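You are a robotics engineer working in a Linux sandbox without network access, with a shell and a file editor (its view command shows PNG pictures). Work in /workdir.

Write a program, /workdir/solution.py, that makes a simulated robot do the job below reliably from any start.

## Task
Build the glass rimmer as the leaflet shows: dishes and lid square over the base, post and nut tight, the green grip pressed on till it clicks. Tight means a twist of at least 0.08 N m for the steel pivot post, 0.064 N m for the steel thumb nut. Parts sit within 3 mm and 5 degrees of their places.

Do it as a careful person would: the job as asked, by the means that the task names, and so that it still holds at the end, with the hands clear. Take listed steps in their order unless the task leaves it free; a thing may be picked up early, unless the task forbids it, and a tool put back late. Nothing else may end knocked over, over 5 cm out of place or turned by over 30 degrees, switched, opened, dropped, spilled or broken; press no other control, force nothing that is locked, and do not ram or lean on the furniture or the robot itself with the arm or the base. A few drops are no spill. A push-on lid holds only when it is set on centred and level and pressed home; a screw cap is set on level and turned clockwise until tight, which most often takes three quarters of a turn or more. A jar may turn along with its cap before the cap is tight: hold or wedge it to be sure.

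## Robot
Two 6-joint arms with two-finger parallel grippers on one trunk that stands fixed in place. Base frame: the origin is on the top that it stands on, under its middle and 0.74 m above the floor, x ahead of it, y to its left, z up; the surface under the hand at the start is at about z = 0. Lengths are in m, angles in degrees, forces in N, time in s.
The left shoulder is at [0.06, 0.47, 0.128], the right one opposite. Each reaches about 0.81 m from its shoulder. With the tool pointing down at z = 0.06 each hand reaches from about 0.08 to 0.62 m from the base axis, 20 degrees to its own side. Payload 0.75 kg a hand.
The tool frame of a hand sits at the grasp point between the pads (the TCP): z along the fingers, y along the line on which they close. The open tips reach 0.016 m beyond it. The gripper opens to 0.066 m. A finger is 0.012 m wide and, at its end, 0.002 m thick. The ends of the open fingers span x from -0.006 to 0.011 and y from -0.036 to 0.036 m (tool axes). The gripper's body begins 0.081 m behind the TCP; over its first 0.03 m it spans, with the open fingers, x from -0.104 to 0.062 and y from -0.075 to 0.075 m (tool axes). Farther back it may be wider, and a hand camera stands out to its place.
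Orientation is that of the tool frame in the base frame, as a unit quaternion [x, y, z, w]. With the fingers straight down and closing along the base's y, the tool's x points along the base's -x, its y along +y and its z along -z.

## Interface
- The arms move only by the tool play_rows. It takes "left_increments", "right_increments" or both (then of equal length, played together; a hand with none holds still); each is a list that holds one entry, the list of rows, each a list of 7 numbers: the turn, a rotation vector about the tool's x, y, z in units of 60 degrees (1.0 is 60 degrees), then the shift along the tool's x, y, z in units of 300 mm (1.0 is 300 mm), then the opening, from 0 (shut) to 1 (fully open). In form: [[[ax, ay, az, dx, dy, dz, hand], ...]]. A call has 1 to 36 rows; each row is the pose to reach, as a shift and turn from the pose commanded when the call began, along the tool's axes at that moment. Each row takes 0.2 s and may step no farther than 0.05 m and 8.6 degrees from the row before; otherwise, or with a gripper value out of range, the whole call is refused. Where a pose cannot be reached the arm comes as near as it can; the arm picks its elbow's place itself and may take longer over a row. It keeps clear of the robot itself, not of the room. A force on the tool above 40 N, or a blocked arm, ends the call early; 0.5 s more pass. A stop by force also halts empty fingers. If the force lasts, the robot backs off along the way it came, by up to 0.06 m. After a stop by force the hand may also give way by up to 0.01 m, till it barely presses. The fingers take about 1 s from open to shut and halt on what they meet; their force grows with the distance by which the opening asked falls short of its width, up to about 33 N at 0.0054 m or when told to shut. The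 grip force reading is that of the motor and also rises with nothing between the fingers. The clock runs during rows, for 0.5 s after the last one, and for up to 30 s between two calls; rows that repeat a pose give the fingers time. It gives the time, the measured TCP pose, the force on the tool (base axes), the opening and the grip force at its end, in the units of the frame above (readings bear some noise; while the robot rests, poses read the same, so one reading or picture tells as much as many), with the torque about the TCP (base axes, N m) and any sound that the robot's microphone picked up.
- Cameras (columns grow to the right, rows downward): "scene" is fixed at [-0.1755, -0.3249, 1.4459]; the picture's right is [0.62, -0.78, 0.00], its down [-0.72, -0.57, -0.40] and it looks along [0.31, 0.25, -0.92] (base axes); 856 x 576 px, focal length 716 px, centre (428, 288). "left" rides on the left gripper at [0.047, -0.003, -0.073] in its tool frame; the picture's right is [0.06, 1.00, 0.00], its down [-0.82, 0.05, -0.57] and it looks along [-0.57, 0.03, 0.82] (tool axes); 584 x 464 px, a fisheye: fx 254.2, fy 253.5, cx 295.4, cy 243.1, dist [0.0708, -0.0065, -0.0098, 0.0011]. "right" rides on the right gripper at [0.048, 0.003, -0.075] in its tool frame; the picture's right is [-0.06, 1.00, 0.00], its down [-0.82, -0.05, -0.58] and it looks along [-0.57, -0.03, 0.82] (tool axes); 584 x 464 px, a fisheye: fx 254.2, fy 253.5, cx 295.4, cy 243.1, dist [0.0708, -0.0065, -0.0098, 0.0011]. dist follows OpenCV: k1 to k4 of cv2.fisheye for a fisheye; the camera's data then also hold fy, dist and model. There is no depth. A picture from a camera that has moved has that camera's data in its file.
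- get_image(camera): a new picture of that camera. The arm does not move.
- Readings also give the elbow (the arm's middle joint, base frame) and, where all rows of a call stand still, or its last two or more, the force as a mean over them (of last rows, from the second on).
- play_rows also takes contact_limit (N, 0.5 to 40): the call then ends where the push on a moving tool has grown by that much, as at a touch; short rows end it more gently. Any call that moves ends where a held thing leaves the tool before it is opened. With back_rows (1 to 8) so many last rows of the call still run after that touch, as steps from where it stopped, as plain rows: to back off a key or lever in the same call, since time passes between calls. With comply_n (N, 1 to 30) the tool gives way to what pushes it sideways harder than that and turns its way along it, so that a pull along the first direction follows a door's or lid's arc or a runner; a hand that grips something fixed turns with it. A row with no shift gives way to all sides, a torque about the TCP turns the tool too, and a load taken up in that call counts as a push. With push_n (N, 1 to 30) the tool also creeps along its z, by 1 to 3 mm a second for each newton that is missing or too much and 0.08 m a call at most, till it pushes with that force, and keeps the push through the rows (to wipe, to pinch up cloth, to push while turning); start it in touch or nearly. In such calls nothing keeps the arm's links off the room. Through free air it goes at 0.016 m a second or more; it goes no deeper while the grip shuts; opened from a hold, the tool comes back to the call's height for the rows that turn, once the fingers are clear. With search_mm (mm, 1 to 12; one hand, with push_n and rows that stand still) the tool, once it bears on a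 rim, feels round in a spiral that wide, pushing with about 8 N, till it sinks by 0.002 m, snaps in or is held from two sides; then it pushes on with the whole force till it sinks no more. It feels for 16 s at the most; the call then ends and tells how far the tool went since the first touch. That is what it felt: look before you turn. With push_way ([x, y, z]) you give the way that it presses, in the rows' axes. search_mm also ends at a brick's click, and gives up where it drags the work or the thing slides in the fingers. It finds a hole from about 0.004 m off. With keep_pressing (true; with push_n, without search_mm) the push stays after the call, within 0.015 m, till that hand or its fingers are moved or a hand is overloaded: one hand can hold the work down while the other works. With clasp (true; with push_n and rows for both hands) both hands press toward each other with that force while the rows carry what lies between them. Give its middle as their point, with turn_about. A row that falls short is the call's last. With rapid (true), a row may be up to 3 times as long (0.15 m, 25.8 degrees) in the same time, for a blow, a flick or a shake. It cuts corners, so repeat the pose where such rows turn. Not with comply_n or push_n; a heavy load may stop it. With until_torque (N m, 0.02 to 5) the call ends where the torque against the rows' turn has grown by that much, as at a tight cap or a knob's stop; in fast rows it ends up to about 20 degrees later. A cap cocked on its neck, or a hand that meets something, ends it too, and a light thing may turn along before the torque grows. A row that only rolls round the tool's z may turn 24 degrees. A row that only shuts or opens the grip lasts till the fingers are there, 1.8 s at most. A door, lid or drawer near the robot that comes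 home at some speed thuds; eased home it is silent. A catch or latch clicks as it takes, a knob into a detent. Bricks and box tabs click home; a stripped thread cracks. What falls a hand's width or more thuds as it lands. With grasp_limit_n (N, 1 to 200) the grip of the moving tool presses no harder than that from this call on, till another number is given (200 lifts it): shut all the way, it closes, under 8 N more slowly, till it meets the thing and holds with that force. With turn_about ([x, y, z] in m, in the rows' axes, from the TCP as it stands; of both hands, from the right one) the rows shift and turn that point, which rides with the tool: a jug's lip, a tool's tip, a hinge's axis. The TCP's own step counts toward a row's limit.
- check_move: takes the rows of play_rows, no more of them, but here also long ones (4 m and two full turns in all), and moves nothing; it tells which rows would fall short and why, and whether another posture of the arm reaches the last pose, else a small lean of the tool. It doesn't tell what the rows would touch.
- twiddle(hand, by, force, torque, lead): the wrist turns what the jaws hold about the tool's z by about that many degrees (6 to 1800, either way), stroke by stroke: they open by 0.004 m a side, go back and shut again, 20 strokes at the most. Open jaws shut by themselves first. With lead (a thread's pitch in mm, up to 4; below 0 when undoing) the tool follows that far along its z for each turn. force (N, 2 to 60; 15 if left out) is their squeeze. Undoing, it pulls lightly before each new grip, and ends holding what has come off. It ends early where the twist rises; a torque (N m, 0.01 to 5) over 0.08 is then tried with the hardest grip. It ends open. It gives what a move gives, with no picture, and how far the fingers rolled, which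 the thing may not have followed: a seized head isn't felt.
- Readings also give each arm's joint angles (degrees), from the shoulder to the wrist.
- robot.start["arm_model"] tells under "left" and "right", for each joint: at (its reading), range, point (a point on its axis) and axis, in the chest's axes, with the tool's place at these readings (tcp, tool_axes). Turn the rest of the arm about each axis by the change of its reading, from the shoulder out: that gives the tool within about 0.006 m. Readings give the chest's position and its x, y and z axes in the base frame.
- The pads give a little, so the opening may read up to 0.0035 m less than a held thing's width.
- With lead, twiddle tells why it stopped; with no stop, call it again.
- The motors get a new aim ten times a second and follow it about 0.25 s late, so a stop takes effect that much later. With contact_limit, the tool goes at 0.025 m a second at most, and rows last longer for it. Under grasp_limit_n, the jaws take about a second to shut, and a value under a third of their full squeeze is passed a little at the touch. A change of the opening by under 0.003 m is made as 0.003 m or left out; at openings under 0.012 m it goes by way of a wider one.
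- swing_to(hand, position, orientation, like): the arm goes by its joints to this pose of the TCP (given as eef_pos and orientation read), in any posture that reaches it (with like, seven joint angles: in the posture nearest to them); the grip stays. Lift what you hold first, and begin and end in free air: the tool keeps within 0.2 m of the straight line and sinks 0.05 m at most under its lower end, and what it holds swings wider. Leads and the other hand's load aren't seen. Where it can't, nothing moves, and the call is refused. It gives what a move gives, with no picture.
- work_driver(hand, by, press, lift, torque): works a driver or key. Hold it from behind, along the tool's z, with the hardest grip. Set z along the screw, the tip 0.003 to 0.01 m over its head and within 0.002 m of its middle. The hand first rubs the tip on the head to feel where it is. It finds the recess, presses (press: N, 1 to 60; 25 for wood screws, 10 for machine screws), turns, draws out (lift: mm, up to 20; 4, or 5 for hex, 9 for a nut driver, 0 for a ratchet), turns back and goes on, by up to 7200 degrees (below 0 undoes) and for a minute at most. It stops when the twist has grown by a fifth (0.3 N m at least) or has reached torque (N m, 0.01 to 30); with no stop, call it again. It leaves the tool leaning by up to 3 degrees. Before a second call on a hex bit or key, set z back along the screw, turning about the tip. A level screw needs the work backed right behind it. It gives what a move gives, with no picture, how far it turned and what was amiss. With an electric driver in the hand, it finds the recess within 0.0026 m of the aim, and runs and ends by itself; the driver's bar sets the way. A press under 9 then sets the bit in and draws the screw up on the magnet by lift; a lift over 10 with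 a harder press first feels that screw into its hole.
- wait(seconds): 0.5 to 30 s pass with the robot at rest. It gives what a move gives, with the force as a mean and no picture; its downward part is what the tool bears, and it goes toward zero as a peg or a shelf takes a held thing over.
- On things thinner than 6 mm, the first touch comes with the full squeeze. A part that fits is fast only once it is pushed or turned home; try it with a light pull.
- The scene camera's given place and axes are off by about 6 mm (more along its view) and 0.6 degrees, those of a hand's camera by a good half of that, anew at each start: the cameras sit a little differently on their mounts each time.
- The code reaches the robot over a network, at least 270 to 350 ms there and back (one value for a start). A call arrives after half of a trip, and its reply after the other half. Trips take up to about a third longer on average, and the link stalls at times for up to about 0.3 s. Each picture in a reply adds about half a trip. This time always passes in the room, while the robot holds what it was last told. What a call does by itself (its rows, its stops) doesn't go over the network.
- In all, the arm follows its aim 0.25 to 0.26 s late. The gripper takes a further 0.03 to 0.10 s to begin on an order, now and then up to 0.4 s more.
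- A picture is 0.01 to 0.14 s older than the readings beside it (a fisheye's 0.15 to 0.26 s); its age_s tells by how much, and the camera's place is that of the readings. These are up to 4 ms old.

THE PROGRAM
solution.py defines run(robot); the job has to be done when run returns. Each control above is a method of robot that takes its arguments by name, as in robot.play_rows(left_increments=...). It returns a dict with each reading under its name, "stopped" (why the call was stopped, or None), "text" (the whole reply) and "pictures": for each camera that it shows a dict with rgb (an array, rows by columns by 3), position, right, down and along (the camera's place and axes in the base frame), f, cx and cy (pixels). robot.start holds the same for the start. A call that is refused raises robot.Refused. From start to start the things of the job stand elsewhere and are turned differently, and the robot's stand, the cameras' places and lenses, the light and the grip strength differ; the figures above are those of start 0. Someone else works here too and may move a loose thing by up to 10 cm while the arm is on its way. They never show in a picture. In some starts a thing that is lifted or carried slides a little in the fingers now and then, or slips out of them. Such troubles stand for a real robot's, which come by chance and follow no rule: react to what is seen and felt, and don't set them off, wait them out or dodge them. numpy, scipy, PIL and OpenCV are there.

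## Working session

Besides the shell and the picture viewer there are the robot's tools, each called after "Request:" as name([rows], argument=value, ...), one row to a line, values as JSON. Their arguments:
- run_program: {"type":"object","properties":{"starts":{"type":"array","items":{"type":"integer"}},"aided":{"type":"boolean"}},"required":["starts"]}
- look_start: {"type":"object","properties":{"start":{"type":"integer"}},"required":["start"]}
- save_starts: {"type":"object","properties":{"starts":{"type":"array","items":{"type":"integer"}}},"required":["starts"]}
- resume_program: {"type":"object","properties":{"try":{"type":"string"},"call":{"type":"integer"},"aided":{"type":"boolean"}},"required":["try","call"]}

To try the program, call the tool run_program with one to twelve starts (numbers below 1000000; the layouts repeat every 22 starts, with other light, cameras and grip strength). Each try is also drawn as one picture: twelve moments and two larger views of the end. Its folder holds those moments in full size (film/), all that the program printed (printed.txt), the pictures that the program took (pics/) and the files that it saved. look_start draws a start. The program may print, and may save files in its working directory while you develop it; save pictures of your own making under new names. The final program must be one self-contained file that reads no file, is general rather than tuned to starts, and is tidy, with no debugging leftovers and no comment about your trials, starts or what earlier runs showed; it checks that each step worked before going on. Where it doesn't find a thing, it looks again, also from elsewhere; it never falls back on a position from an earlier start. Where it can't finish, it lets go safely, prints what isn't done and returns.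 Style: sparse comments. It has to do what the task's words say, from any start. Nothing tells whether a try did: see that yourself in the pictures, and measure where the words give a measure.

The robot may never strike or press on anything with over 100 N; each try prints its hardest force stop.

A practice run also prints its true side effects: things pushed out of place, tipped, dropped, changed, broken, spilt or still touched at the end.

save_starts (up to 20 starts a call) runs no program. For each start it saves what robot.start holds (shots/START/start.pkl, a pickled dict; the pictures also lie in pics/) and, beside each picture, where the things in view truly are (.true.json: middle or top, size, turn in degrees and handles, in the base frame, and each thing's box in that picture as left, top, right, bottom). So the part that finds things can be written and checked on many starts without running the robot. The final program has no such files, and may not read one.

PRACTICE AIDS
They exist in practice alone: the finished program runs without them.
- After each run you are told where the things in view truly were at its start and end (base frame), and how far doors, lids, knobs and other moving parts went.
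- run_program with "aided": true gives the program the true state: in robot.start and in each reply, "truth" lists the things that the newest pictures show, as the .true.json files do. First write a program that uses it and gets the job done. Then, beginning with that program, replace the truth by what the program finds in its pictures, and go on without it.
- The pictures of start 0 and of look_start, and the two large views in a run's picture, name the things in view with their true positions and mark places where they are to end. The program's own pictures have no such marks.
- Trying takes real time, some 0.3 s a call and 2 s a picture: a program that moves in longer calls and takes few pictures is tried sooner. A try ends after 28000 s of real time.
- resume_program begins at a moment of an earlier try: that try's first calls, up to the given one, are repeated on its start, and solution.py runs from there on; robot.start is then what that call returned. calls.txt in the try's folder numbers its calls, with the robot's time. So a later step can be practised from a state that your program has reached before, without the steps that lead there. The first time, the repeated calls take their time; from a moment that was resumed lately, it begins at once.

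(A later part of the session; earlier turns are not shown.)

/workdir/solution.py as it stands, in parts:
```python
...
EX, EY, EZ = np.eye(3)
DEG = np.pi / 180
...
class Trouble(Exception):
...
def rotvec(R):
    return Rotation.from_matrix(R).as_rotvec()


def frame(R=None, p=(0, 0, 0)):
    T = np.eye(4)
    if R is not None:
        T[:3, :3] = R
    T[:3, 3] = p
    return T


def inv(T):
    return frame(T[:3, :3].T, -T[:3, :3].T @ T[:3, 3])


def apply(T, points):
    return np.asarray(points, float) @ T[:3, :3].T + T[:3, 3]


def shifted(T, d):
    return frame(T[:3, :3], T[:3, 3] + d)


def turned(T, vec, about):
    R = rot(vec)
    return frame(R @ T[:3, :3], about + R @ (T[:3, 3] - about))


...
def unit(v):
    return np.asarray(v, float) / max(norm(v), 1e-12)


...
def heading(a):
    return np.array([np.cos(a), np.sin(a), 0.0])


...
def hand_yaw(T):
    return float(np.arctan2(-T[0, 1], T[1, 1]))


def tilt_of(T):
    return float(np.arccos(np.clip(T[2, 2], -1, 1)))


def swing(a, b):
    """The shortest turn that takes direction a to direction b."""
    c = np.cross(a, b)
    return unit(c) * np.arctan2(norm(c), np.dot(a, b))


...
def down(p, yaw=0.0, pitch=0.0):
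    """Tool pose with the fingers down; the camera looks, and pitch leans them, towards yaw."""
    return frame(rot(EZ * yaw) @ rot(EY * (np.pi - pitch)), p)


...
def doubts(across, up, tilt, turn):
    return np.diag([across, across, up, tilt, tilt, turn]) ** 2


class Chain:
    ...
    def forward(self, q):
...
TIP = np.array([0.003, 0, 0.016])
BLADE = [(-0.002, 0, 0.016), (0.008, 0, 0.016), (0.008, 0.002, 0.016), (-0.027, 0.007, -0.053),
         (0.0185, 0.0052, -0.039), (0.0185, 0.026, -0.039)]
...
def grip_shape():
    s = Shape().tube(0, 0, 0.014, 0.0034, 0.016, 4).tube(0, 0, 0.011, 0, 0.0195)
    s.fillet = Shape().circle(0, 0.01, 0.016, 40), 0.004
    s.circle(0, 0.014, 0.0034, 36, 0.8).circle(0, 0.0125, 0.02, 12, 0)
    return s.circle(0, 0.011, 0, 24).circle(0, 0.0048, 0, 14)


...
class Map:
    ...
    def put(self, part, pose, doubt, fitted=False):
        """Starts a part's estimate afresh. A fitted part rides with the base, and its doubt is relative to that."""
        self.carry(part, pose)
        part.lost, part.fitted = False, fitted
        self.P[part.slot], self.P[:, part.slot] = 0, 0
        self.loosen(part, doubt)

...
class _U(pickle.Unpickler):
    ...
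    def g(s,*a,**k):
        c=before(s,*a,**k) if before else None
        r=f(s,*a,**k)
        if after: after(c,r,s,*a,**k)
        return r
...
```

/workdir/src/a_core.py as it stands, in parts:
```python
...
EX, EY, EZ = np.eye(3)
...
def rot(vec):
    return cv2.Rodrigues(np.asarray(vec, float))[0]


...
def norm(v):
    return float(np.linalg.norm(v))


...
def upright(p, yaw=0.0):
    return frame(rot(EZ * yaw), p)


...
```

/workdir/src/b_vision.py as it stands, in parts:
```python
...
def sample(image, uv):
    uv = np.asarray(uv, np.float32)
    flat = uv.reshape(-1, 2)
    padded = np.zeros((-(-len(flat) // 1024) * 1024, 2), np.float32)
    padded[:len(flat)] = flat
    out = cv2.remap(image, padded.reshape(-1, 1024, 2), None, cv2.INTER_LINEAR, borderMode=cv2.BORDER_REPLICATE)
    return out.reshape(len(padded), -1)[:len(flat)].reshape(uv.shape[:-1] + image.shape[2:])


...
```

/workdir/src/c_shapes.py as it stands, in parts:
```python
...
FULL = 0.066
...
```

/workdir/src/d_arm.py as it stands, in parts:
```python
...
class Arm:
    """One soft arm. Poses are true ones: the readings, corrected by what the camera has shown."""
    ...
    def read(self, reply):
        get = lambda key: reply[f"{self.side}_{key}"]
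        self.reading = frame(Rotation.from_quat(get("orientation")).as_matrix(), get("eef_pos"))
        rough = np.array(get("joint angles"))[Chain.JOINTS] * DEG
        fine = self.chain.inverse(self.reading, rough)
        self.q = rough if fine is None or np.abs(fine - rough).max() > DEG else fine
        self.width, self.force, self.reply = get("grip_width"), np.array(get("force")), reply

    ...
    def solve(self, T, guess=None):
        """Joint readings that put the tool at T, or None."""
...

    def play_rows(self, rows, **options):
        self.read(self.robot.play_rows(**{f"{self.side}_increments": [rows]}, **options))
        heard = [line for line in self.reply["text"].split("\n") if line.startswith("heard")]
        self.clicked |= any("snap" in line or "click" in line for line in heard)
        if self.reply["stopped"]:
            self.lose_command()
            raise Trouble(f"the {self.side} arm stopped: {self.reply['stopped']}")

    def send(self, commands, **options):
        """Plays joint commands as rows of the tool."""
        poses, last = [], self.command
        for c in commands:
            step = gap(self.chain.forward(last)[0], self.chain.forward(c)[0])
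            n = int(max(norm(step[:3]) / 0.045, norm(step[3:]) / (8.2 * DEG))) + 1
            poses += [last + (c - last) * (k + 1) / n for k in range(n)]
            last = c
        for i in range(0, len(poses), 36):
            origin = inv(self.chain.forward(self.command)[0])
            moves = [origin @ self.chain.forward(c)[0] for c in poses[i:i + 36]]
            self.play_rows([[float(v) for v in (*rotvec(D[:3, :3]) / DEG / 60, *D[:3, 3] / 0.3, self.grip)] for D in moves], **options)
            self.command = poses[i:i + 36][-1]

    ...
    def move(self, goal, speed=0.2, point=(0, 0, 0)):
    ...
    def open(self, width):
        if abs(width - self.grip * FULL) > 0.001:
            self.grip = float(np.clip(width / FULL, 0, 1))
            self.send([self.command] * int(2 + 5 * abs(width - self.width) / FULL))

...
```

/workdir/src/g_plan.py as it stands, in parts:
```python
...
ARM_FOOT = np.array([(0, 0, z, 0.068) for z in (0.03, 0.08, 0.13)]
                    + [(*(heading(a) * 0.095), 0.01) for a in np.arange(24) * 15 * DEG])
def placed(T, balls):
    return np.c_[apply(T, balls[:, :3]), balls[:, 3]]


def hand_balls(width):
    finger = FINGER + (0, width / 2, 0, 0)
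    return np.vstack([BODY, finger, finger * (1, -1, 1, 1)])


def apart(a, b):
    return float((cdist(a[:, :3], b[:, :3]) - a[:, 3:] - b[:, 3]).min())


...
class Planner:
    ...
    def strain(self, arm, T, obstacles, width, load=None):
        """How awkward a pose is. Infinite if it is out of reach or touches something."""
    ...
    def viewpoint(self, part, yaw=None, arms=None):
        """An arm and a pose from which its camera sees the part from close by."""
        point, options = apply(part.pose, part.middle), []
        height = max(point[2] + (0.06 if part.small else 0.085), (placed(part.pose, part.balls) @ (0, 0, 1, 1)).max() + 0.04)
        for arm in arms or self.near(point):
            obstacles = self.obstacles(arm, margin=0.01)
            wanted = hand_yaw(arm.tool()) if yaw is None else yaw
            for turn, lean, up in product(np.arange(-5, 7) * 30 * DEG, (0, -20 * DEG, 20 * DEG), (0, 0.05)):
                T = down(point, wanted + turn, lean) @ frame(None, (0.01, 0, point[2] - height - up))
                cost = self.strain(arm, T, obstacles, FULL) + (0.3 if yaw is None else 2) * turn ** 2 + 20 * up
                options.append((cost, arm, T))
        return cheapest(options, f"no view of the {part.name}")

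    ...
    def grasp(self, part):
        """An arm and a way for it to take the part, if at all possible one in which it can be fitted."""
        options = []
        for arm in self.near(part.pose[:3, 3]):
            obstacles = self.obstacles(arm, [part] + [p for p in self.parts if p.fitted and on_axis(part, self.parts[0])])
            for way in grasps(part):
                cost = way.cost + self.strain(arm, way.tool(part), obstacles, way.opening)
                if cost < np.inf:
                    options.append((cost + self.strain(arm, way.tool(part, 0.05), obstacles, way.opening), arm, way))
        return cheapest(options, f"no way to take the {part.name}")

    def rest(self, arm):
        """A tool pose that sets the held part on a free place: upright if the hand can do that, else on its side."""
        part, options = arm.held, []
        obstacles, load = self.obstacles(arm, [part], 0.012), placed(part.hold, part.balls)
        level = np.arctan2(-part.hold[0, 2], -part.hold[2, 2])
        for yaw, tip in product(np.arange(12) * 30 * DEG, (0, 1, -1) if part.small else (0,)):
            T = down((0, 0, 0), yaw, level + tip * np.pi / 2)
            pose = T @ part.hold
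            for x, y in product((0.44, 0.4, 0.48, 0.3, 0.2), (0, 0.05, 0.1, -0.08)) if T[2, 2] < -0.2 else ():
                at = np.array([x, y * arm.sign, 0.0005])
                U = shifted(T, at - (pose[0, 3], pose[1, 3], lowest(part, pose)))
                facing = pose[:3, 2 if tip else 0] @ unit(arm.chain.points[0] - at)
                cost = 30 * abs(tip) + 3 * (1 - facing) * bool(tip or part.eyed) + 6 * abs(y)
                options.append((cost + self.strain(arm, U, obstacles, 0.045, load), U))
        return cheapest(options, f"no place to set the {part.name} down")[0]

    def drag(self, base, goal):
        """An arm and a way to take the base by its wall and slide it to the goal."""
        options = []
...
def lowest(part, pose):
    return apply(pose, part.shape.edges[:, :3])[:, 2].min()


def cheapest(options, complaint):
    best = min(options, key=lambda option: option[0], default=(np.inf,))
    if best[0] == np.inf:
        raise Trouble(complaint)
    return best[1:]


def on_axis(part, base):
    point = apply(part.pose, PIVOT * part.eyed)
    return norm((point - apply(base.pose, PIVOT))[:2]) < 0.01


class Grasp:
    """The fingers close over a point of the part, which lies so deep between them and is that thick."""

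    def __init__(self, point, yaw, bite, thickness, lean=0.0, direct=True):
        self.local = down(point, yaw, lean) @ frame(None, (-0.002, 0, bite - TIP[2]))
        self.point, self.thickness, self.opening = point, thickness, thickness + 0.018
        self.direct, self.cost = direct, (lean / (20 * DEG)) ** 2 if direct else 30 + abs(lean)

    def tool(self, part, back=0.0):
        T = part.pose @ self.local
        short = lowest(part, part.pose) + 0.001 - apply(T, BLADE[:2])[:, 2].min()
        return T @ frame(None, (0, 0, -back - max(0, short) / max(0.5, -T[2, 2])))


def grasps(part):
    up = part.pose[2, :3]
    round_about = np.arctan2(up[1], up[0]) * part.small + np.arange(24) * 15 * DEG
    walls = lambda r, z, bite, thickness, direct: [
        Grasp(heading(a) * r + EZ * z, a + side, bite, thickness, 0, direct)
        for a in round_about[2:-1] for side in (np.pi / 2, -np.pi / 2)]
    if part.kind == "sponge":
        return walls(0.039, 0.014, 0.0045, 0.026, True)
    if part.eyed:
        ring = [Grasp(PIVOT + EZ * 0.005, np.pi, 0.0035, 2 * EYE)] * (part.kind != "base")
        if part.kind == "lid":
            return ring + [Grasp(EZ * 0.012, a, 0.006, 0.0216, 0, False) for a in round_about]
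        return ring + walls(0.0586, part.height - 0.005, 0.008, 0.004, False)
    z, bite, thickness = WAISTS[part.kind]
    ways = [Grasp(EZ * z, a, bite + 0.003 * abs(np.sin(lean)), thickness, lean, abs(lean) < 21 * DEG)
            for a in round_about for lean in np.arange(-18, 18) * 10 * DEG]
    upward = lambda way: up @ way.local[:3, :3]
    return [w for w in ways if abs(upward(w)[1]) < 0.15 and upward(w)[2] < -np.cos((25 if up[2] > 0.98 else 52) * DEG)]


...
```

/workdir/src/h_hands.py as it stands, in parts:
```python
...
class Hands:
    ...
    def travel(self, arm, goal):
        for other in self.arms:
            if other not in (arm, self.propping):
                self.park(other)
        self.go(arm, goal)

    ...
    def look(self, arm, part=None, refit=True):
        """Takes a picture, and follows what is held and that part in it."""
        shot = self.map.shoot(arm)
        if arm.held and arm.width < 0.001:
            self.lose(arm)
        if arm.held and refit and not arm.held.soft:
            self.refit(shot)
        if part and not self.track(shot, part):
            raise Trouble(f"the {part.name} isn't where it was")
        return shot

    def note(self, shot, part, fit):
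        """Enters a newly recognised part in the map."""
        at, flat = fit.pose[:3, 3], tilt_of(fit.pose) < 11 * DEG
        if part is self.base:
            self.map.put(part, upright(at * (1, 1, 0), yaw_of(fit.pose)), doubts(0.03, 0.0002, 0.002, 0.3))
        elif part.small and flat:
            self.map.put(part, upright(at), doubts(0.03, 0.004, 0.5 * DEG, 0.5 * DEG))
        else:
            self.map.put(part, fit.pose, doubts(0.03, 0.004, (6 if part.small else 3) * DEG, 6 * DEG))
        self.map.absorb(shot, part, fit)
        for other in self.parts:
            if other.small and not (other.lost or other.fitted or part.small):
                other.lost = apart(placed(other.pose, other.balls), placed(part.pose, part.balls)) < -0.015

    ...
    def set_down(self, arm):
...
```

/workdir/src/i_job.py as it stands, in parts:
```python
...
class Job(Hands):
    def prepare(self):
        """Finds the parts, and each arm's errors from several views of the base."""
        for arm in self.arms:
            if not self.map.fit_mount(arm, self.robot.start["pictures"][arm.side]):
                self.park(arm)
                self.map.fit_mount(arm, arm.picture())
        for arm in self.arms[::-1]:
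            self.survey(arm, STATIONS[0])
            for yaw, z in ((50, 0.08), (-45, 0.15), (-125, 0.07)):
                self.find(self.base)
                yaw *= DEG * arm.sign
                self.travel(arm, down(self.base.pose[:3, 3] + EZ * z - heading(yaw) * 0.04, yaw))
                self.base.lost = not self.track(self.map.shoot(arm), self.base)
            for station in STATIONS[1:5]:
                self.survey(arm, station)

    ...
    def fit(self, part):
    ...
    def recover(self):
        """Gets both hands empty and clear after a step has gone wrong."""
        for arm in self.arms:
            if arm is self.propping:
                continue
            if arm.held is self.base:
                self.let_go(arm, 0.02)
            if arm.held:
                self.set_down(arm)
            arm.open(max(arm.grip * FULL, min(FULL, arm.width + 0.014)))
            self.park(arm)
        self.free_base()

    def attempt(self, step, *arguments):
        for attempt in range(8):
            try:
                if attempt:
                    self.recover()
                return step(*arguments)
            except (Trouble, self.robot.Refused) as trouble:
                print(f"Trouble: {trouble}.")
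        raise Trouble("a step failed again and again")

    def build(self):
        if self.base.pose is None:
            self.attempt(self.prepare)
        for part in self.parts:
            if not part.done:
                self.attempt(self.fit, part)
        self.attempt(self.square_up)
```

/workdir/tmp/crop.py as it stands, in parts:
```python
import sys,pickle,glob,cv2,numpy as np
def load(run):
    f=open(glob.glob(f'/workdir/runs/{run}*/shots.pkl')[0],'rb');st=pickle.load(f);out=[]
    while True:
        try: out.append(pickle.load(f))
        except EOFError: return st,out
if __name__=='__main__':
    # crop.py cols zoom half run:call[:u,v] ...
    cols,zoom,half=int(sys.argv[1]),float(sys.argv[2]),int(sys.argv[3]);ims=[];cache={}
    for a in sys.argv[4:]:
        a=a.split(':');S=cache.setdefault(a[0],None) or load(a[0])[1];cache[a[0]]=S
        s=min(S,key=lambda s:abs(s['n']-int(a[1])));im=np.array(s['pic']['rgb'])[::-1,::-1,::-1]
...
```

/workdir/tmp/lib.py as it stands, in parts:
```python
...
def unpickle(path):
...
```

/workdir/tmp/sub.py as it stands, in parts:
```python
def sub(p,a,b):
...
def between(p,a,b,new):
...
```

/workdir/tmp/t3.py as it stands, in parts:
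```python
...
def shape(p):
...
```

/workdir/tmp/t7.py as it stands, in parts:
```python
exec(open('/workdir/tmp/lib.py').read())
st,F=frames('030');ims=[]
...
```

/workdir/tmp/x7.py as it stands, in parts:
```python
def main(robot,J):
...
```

```bash
cd /workdir && cat > tmp/t8.py <<'E'
exec(open('/workdir/tmp/lib.py').read())
from scipy.optimize import minimize
o=[(T,q,'body' in r) for T,q,r in pickle.load(open('runs/037_start10/probe.pkl','rb')) if 'row 2' not in r]
S=np.array([.06,-.47,0]);y=np.array([h for T,q,h in o])
H=np.array([placed(upright(-S)@T,hand_balls(FULL)) for T,q,h in o]);Q=np.array([q for T,q,h in o])
c=np.array([apart(h,ARM_FOOT) for h in H])
def rep(c): print('hit  ',np.percentile(c[y],[0,25,50,75,90,97,100])*1e3);print('clear',np.percentile(c[~y],[0,3,10,25,50])*1e3)
rep(c)
# in the waist's frame
W=np.array([np.c_[h[:,:3]@rot(EZ*q[0]),h[:,3]] for h,q in zip(H,Q)])
def model(p):
    box=np.abs(W[...,:3]-(0,0,0))-p[:3]
    d=np.linalg.norm(np.maximum(box,0),axis=2)+np.minimum(box.max(2),0)-W[...,3]-p[3:3+W.shape[1]-4][[0,1,1,2,2,3,4,5,5,6,6,6,7,6,6,6,7]]
    up=np.c_[np.sin(Q[:,1]),0*Q[:,1],np.cos(Q[:,1])][:,None];v=W[...,:3]-(0,0,.128);t=np.clip((v*up).sum(2),0,.3)
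    e=np.linalg.norm(v-t[...,None]*up,axis=2)-W[...,3]-p[-1]
    return np.minimum(d,e).min(1)
p0=np.r_[.06,.06,.15,np.zeros(8),.03]
for free in (0,1):
    f=lambda p:np.logaddexp(0,model(p)*(2*y-1)/.003).sum()+(1e4 if free else 1e8)*(p[3:11]**2).sum()
    p=minimize(f,p0,method='Powell').x;print(p*1e3);rep(model(p))
E
python tmp/t8.py
```

```text
hit   [-72.3 -29.5 -10.8   1.1  11.9  25.8  31.3]
clear [-30.5 -19.9  -0.4  26.2  53.9]
[96.7 71.4 89.5 -0.  -0.   0.  -0.  -0.  -0.   0.  -0.  44.3]
hit   [-54.4 -29.4 -19.3  -8.7  -1.9   3.6  21.9]
clear [-12.9  -0.2   7.1  21.2  39.5]
[ 84.2  32.  115.8   0.2   8.4  -0.    0.6 -10.7   7.5 -14.9  14.3  44.6]
hit   [-62.5 -31.5 -18.8  -7.9  -1.7   5.1  21.6]
clear [-22.5  -0.9   7.3  20.1  39.5]
```

```bash
cd /workdir && python - <<'E'
exec(open('tmp/sub.py').read())
sub('src/b_vision.py','padded = np.zeros((-(-len(flat) // 1024) * 1024, 2), np.float32)','padded = np.zeros(((len(flat) // 1024 + 1) * 1024, 2), np.float32)')
sub('src/d_arm.py','''    def play_rows(self, rows, **options):''','''    def may_go(self, T):
        """Close to the arm's own foot, asks the robot whether it would go there."""
        inward = (self.chain.points[0] - T[:3, 3]) * (1, 1, 0)
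        if norm(inward) > 0.25:
            return True
        goal = shifted(self.chain.forward(self.solve(T) + self.sag)[0], 0.006 * unit(inward))
        rows = [self.row(inv(self.chain.forward(self.command)[0]) @ goal)]
        return "no clear posture" not in self.robot.check_move(**{f"{self.side}_increments": [rows]})["text"]

    def row(self, move):
        return [float(v) for v in (*rotvec(move[:3, :3]) / DEG / 60, *move[:3, 3] / 0.3, self.grip)]

    def play_rows(self, rows, **options):''')
sub('src/d_arm.py','''            moves = [origin @ self.chain.forward(c)[0] for c in poses[i:i + 36]]
            self.play_rows([[float(v) for v in (*rotvec(D[:3, :3]) / DEG / 60, *D[:3, 3] / 0.3, self.grip)] for D in moves], **options)
''','''            self.play_rows([self.row(origin @ self.chain.forward(c)[0]) for c in poses[i:i + 36]], **options)
''')
between('src/g_plan.py','def cheapest','def on_axis','''def cheapest(options, complaint, allowed=lambda *choice: True):
    for cost, *choice in sorted(options, key=lambda option: option[0])[:60]:
        if cost < np.inf and allowed(*choice):
            return choice
    raise Trouble(complaint)


''')
sub('src/g_plan.py','''f"no view of the {part.name}")''','''f"no view of the {part.name}", Arm.may_go)''')
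sub('src/g_plan.py','''        return cheapest(options, f"no way to take the {part.name}")''','''        allowed = lambda arm, way: arm.may_go(way.tool(part)) and arm.may_go(way.tool(part, 0.05))
        return cheapest(options, f"no way to take the {part.name}", allowed)''')
between('src/g_plan.py','        level = np.arctan2(-part.hold','        return cheapest(options, f"no place','''        level = np.arctan2(-part.hold[0, 2], -part.hold[2, 2])
        leans = [0] if abs(part.hold[1, 2]) > 0.7 else level + np.array([0, 90, -90] if part.small else [0]) * DEG
        for yaw, lean in product(np.arange(12) * 30 * DEG, leans):
            T = down((0, 0, 0), yaw, lean)
            pose = T @ part.hold
            lying = pose[2, 2] < 0.5
            for x, y in product((0.44, 0.4, 0.48, 0.3, 0.2), (0.04, 0, 0.08, -0.05)) if T[2, 2] < -0.2 else ():
                at = np.array([x, y * arm.sign, 0.0005])
                U = shifted(T, at - (pose[0, 3], pose[1, 3], lowest(part, pose)))
                facing = pose[:3, 2 * lying] @ unit(arm.chain.points[0] - at)
                on_board = np.abs(placed(U, load)[:, 1]).max() > 0.125
                cost = 30 * lying + 3 * (1 - facing) * (lying or part.eyed) + 50 * on_board
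                options.append((cost + self.strain(arm, U, obstacles, 0.045, load), U))
''')
between('src/g_plan.py','class Grasp','def grasps','''class Grasp:
    """The fingers close over a point of the part, which lies so deep between them and is that thick."""

    def __init__(self, point, yaw, bite, thickness, lean=0.0, direct=True, roll=0.0):
        self.local = down(point, yaw, lean) @ frame(rot(EX * roll)) @ frame(None, (-0.002, 0, bite - TIP[2]))
        self.point, self.thickness, self.opening = point, thickness, thickness + 0.018
        self.direct, self.cost = direct, (lean / (20 * DEG)) ** 2 if direct else 30 + abs(lean) + 20 * abs(roll)

    def tool(self, part, back=0.0):
        """The fingertips stay above what the part lies on, or leans on."""
        T = part.pose @ self.local
        leaning = part.small and 15 * DEG < tilt_of(part.pose) < 70 * DEG
        short = lowest(part, part.pose) + (0.0105 if leaning else 0.001) - apply(T, BLADE[:2])[:, 2].min()
        return T @ frame(None, (0, 0, -back - max(0, short) / max(0.5, -T[2, 2])))


''')
sub('src/g_plan.py','''    upward = lambda way''','''    if part.kind != "post":
        ways += [Grasp(part.middle, a, 0.004, part.height, 0, False, roll) for a in round_about for roll in (90 * DEG, -90 * DEG)]
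    upward = lambda way''')
sub('src/h_hands.py','''        elif part.small and flat:
            self.map.put(part, upright(at), doubts(0.03, 0.004, 0.5 * DEG, 0.5 * DEG))
''','''        elif part.small and flat:
            self.map.put(part, upright(at), doubts(0.03, 0.004, 0.5 * DEG, 0.5 * DEG))
        elif part.small and abs(fit.pose[2, 2]) < 0.3:
            axis = unit(fit.pose[:3, 2] * (1, 1, 0))
            pose = turned(fit.pose, swing(fit.pose[:3, 2], axis), apply(fit.pose, part.middle))
            self.map.put(part, pose, doubts(0.03, 0.004, 0.5 * DEG, 6 * DEG))
''')
sub('src/h_hands.py','arm.held and arm.width < 0.001','arm.held and arm.width < 0.0005')
sub('src/i_job.py','''                self.travel(arm, down(self.base.pose[:3, 3] + EZ * z - heading(yaw) * 0.04, yaw))
''','''                T = down(self.base.pose[:3, 3] + EZ * z - heading(yaw) * 0.04, yaw)
                out = (T[:3, 3] - arm.chain.points[0]) * (1, 1, 0)
                self.travel(arm, shifted(T, -unit(out) * max(0, norm(out) - 0.56)))
''')
sub('src/i_job.py','''            if arm.held:
                self.set_down(arm)
''','''            if arm.held:
                self.look(arm.pause())
                self.set_down(arm)
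''')
sub('src/i_job.py','''self.look(arm.pause())''','''arm.send([arm.command] * 4)
                self.look(arm)''')
E
cat > tmp/b7.sh <<'E'
./build.sh ${1:--} && cat tmp/x7.py >> solution.py && python - <<'P'
s=open('/workdir/solution.py').read();a="for attempt in range(8):\n            try";assert a in s
open('/workdir/solution.py','w').write(s.replace(a,a.replace('8','3')))
P
E
sh tmp/b7.sh; python - <<'E'
exec(open('/workdir/tmp/lib.py').read())
J=unpickle('runs/036_start10/ck_grip_94.pkl');g=J.parts[11];g.shape=grip_shape();Arm.may_go=lambda s,T:True
t=time.time();arm,way=J.plan.grasp(g);T=way.tool(g);print(time.time()-t,way.thickness,hand_yaw(T)/DEG,180-tilt_of(T)/DEG,T[:3,3],arm.solve(T)/DEG)
E
```

```text
builtTraceback (most recent call last):
  File "<stdin>", line 3, in <module>
  File "/workdir/src/g_plan.py", line 130, in grasp
    return cheapest(options, f"no way to take the {part.name}", allowed)
  File "/workdir/src/g_plan.py", line 182, in cheapest
    raise Trouble(complaint)
Trouble: no way to take the green grip
```

```bash
cd /workdir && wc -l src/* && cat build.sh && cat tmp/dev.py tmp/dev2.py tmp/x7.py tmp/b7.sh tmp/lib.py
```

```text
  151 src/a_core.py
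  255 src/b_vision.py
  141 src/c_shapes.py
  221 src/d_arm.py
  104 src/e_map.py
  108 src/f_find.py
  229 src/g_plan.py
  249 src/h_hands.py
  426 src/i_job.py
   13 src/z_run.py
 1897 total
#!/bin/bash
# build.sh [checkpoint.pkl|-] [stop index]   (dev build);  build.sh final
cd /workdir
if [ "$1" = final ]; then cat src/*.py > solution.py; else
cat src/[a-y]*.py tmp/dev.py tmp/dev2.py > solution.py
if [ -n "$1" -a "$1" != - ]; then echo "RESUME='$(base64 -w0 $1)'" >> solution.py; else echo "RESUME=None" >> solution.py; fi
echo "STOP=${2:-0}" >> solution.py; fi
python -c "import solution" && echo built

# ---- development harness
import pickle, io, base64, time, traceback, zlib
np.set_printoptions(precision=1,suppress=True,linewidth=200)
NAMES={'black rimmer base':'black base','steel pivot post':'steel post','yellow sponge ring':'yellow sponge','white salt dish':'white dish','pink sugar dish':'pink dish','red spice dish':'red dish','black rimmer lid':'black lid','steel thumb nut':'steel nut','green lid grip':'green grip','brass spacer':'brass spacer'}
def tpose(x):
    p=np.array(x['centre'],float)
    if x['size'][0]>.15: p=p-heading(x['yaw']*DEG)*(x['size'][0]/2-.06)
    p[2]-=x['size'][2]/2
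    if not x.get('tilt'): p[2]=x['foot_top_z'][0]
    return upright(p,x.get('yaw',0)*DEG)
class Tap:
    def __init__(s,r):
        s.r=r;s.start=r.start;s.Refused=r.Refused;s.n=0;s.f=open('log.txt','w');s.truth=r.start.get('truth');s.clock=0;s.pics=0
        s.shots=open('shots.pkl','wb');s.last={a:b for a,b in r.start.items() if a not in('text','pictures','truth')};pickle.dump(dict(r.start),s.shots)
    def say(s,*a):
        print(f'[{s.n} {s.clock:.0f}s p{s.pics}]',*a,file=s.f,flush=True)
    def __getattr__(s,name):
        def call(**k):
            try: r=getattr(s.r,name)(**k)
            except s.r.Refused as e:
                s.say('REFUSED',name,e);raise
            s.n+=name!='check_move';s.clock=r.get('clock',s.clock);s.pics+=name=='get_image'
            if r.get('truth'): s.truth=r['truth']
            if name=='get_image': pickle.dump(dict(n=s.n,side=k['camera'],pic=dict(r['pictures'][k['camera']]),last=s.last,truth=r.get('truth')),s.shots);s.shots.flush()
            elif 'clock' in r: s.last={a:b for a,b in r.items() if a not in('text','pictures','truth')}
            known=('clock','left_','right_','chest','left joints allow','right joints allow')
            extra=[l for l in r.get('text','').split('\n') if l and not l.startswith(known)]
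            if name!='get_image' and (r.get('stopped') or name!='play_rows' or len(extra)>0): s.say('  >',name,{a:b for a,b in k.items() if 'incr' not in a},' | '.join(extra)[:600])
            return r
        return call
TAP=None
def say(*a): TAP.say(*a)
def show(T): return f'{np.round(T[:3,3]*1e3,1)} yaw {yaw_of(T)/DEG:.1f} z {np.round(T[:2,2]/DEG,1)}'
def showg(g): return f'{np.round(g[:3]*1e3,1)}mm {np.round(g[3:]/DEG,1)}deg'
def true(part):
    L=[x for x in TAP.truth or [] if NAMES.get(x['name'])==part.name]
    return min(L,key=lambda x:norm(np.array(x['centre'])-part.pose[:3,3])) if L else None
def showt(part):
    x=true(part);return 'unseen' if x is None else f"{np.round(tpose(x)[:3,3]*1e3)} yaw {x.get('yaw')} tilt {x.get('tilt')}"
class _P(pickle.Pickler):
    def persistent_id(s,o):
        if o is TAP: return 'robot'
        if isinstance(o,type) and globals().get(o.__name__) is o and o.__module__==Tap.__module__: return o.__name__
class _U(pickle.Unpickler):
    def persistent_load(s,k): return TAP if k=='robot' else globals()[k]
def checkpoint(job,name):
    b=io.BytesIO();_P(b).dump((TAP.n,job));open(f'ck_{name}_{TAP.n}.pkl','wb').write(zlib.compress(b.getvalue()));say('== checkpoint',name)
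def snap(shot,items,name):
    im=(255*(shot.rgb[...,::-1]/255.)**.7).astype(np.uint8);im=cv2.resize(im,None,fx=2,fy=2,interpolation=cv2.INTER_CUBIC)
    for k,(shape,T,bl) in enumerate(items):
        keep,rows,uv,n=visible_edges(shot,shape,T,bl)
        for p in uv[keep]: cv2.circle(im,tuple(np.rint(((p+.5)*2-.5)*8).astype(int).tolist()),7,[(0,255,0),(255,0,255),(255,255,0)][k%3],-1,cv2.LINE_AA,3)
    cv2.imwrite(f'o{TAP.n:04d}_{name}.jpg',im[::-1,::-1],[1,88])
def run(robot):
    global TAP
    TAP=Tap(robot)
    try:
        job=None
        if RESUME:
            TAP.n,job=_U(io.BytesIO(zlib.decompress(base64.b64decode(RESUME)))).load()
            for p,f in zip(job.parts,rimmer_parts()):
                for k,v in vars(f).items():
                    if k not in('pose','hold','lost','fitted','done'): setattr(p,k,v)
            for a in job.arms: vars(a).setdefault('clicked',False)
        main(TAP,job)
    except Exception as e:
        say(traceback.format_exc());print('EXC',repr(e)[:200])


# ---- logging wrappers
def wrap_method(cls,name,before=None,after=None):
    f=getattr(cls,name)
    def g(s,*a,**k):
        c=before(s,*a,**k) if before else None
        r=f(s,*a,**k)
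        if after: after(c,r,s,*a,**k)
        return r
    setattr(cls,name,g)
def rel(part):
    x=true(part)
    if x is None: return 'unseen'
    T=tpose(x)
    if part.small: d=apply(part.pose,[0,0,part.height/2])-x['centre']
    else: d=(part.pose-T)[:3,3]
    return f"err {np.round(d*1e3,1)}"+(f" yaw {wrap(yaw_of(part.pose)-yaw_of(T))/DEG:.1f}" if part.eyed else '')+(f" tilt {tilt_of(part.pose)/DEG:.0f}/{x['tilt']}" if x['tilt']>1 or tilt_of(part.pose)>.03 else '')
LAST=[]
_search=search
def search(*a,**k):
    f=_search(*a,**k);LAST.append(f);del LAST[:-16];return f
ITEMS=[]
def _flush():
    if ITEMS:
        shot,n=ITEMS[0];m=TAP.n;TAP.n=n;snap(shot,ITEMS[1:],shot.arm.side);TAP.n=m;ITEMS.clear()
def _shot(c,r,s,arm): _flush();ITEMS.append((r,TAP.n))
wrap_method(Map,'shoot',None,_shot)
def _pre(s,shot,part=None,*a,**k): LAST.clear();return (part or shot.arm.held).pose,shot.arm.held and shot.arm.held.hold
def _scores(): return '/'.join(f'{f.score:.2f}' for f in LAST)+f' s{LAST[-1].seen:.2f}'
EACH=[]
def _track(c,r,s,shot,part,alone=False):
    ITEMS.extend((p.shape,p.pose,s.blockers(p)) for p in s.parts if p is part or p.fitted and part is s.base)
    n=1+sum(p.fitted for p in s.parts)*(part is s.base and not alone);n=n if n>1 and r else 0
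    top=[p for p in s.parts if p.eyed and p.fitted]
    say('  see',part.name,'/'.join(f'{f.score:.2f}' for f in LAST[:len(LAST)-n]),f's{LAST[0].seen:.2f}',' '.join(f'{f.score*100:.0f}' for f in LAST[len(LAST)-n:]),'' if r else 'MISS','d',np.round(gap(c[0],part.pose)[:3]*1e3,1),rel(part),('skews '+' '.join(f'{s.skew(p)/DEG:.1f}' for p in top)) if top and part is s.base else '')
wrap_method(Hands,'track',_pre,_track)
def _refit(c,r,s,shot):
    p=shot.arm.held;ITEMS.append((p.shape,p.pose,()));say('  held',p.name,_scores(),'d',showg(gap(c[1],p.hold)),rel(p))
wrap_method(Hands,'refit',_pre,_refit)
def _note(c,r,s,shot,part,fit):
    ITEMS.append((part.shape,part.pose,()));say(' NOTE',part.name,f'{fit.score:.2f}',np.round(part.pose[:3,3]*1e3),rel(part))
wrap_method(Hands,'note',None,_note)
wrap_method(Hands,'take',lambda s,arm,part,way,*a:say('TAKE',arm.side,part.name,'direct' if way.direct else 'STAGE',f'yaw {hand_yaw(way.tool(part))/DEG:.0f} lean {180-tilt_of(way.tool(part))/DEG:.0f}',np.round(arm.solve(way.tool(part))/DEG)),lambda c,r,s,arm,*a:say(' width',arm.width,arm.reply[arm.side+'_finger_force']))
wrap_method(Hands,'inspect',lambda s,p:say('INSPECT',p.name))
wrap_method(Hands,'survey',lambda s,a,st:say('SURVEY',a.side,st))
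wrap_method(Hands,'set_down',lambda s,a:say('SET DOWN',a.held.name))
wrap_method(Hands,'let_go',None,lambda c,r,s,a,k:say(' let go'))
wrap_method(Arm,'push',None,lambda c,r,s,goal,*a:say(' push',showg(gap(goal,s.tool())),s.force,s.held and np.round(apply(s.tool()@s.held.hold,PIVOT*s.held.eyed)[2]*1e3,1)))
wrap_method(Arm,'settle',lambda *a,**k:TAP.n,lambda c,r,s,goal,*a,**k:say('  settle',r,TAP.n-c,showg(gap(goal,s.tool()))))
ROLLS=[]
def _roll(c,r,s,a):
    if a>0: ROLLS.append(f"{'*' if a<.3 else ''}{r*100:.0f}")
    elif ROLLS: say(' rolls',' '.join(ROLLS));ROLLS.clear()
wrap_method(Arm,'roll',None,_roll)
def _fix(s,part,z,*a):
    if ROLLS: say(' rolls',' '.join(ROLLS));ROLLS.clear()
    c=PIVOT*part.eyed;say('FIX',part.name,np.round((apply(part.pose,c)-apply(s.place(part,z),c))*1e3,1),f'skew {s.skew(part)/DEG:.1f}' if part.eyed else '','TRUE',showt(part),'base',showt(s.base))
wrap_method(Job,'fix',_fix)
wrap_method(Job,'mate',lambda s,a,top,*k:say('MATE',a.held.name,top))
wrap_method(Job,'fit',lambda s,p:(checkpoint(s,p.kind),say('FIT',p.name,f'cpu {time.process_time():.0f}')))
def _init(s,*a):
    Exception.__init__(s,*a);say('TROUBLE',*a,[f.name for f in traceback.extract_stack() if f.name not in('g','_init','run','main','<module>')][-7:]);_flush()
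Trouble.__init__=_init
wrap_method(Job,'on_rimmer',None,lambda c,r,s,p:r and say('THERE',p.name,show(p.pose),showt(p)))
wrap_method(Job,'prepare',None,lambda c,r,s:say('LOST',[p.name for p in s.parts if p.lost],[np.round(a.errors[:6]/DEG,1) for a in s.arms]))
import sys
PF=[]
def _pl(c,r,s,commands,**k):
    if not PF: PF.append(open('poses.txt','w'))
    T=s.tool();print(TAP.n,s.side[0],len(commands),np.round(T[:3,3]*1e3,1),'z',np.round(T[:2,2]/DEG,1),'cmd',np.round(gap(T,s.tool(s.command))[:3]*1e3,1),'dq',np.round((s.q-c)/DEG,2).tolist(),'lead',np.round((s.command-s.q)/DEG,2).tolist(),'F',s.force,'w',s.width,file=PF[0],flush=True)
wrap_method(Arm,'send',lambda s,*a,**k:s.q,_pl)
def main(robot,J):
    J=J or Job(robot)
    try:
        if STOP:
            J.parts[STOP:]=[p for p in J.parts[STOP:]]
            f=Job.fit
            def fit(s,p):
                if s.parts.index(p)>=STOP: checkpoint(s,p.kind);raise KeyboardInterrupt
                f(s,p)
            Job.fit=fit
        J.build();J.attempt(J.recover);say('BUILT',tskews());print('built')
    except KeyboardInterrupt: say('PAUSED')
    finally: _flush()
def tskews():
    t={x['name']:x for x in TAP.truth or []};B=t.get('black rimmer base')
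    return B and [round(float(-apply(inv(tpose(B)),tpose(t[k])[:3,3])[1]/.082/DEG),1) for k in ('white salt dish','pink sugar dish','red spice dish','black rimmer lid') if k in t]
def _quiet(s,*a):
    global say
    old=say;say=lambda *a:a[0]=='FIX' or old(*a);return old
def _skews(c,r,s):
    global say
    say=c;ITEMS[1:]=[(p.shape,p.pose,()) for p in s.parts if p.eyed];say('SKEWS',[round(s.skew(p)/DEG,1) for p in r],'true',np.array(tskews()))
wrap_method(Job,'measure_skews',_quiet,_skews)
wrap_method(Job,'nudge',None,lambda c,r,s,p,b:say('NUDGE',p.name,round(b*1e3,1),round(r*1e3,1)))
def main(robot,J):
    if not J:
        J=Job(robot);J.attempt(J.prepare)
    for p in J.parts[1:]:
        if p.done: continue
        def trial():
            J.find(p);x=true(p)
            try: direct=J.plan.grasp(p)[1].direct
            except Trouble: direct=False
            if x and x['tilt']<3 and direct and tpose(x)[2,3]>.005: return
            checkpoint(J,p.kind);say('FIT',p.name,showt(p))
            J.inspect(p);arm=J.pick(p)
            J.go(arm,turned(shifted(J.holding(arm,.12),(0.05,.1*arm.sign,0)),EZ*0,EZ));J.look(arm);say('PICKED',p.name,show(p.pose),showt(p))
            J.set_down(arm);J.inspect(p)
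        try: J.attempt(trial)
        except Trouble: pass
        p.done=True
    J.attempt(J.recover);_flush()
./build.sh ${1:--} && cat tmp/x7.py >> solution.py && python - <<'P'
s=open('/workdir/solution.py').read();a="for attempt in range(8):\n            try";assert a in s
open('/workdir/solution.py','w').write(s.replace(a,a.replace('8','3')))
P
import glob,sys,pickle,json,time,os
sys.path.insert(0,'/workdir/tmp')
from crop import load
for _f in sorted(glob.glob('/workdir/src/[a-y]*.py'))+['/workdir/tmp/dev.py']: exec(compile(open(_f).read(),_f,'exec'))
def unpickle(path):
    return _U(io.BytesIO(zlib.decompress(open(path,'rb').read()))).load()[1]
def frames(run):
    f=open(glob.glob(f'/workdir/runs/{run}*')[0]+'/shots.pkl','rb');st=pickle.load(f);out={}
    while True:
        try: s=pickle.load(f);out[s['n']]=s
        except EOFError: return st,out
def shot_with(J,s):
    arm=[a for a in J.arms if a.side==s['side']][0];arm.read(s['last'])
    shot=Shot(s['pic']);shot.pose=arm.tool()@arm.mount;shot.hidden=gripper_mask(shot,arm.tool(),arm.width);shot.arm=arm
    return shot
def zoom(shot,items,at,half=60,k=6):
    u,v=np.rint(at).astype(int);im=cv2.copyMakeBorder((255*(shot.rgb[...,::-1]/255.)**.7).astype(np.uint8),half,half,half,half,0)
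    im=cv2.resize(im[v:v+2*half,u:u+2*half],None,fx=k,fy=k,interpolation=cv2.INTER_CUBIC)
    for j,(shape,T) in enumerate(items):
        keep,rows,uv,n=visible_edges(shot,shape,T)
        for p in uv[keep]: cv2.circle(im,tuple(np.rint(((p-(u-half,v-half)+.5)*k-.5)*8).astype(int).tolist()),12,[(0,255,0),(255,0,255),(255,255,0)][j%3],-1,cv2.LINE_AA,3)
    return im[::-1,::-1]
```

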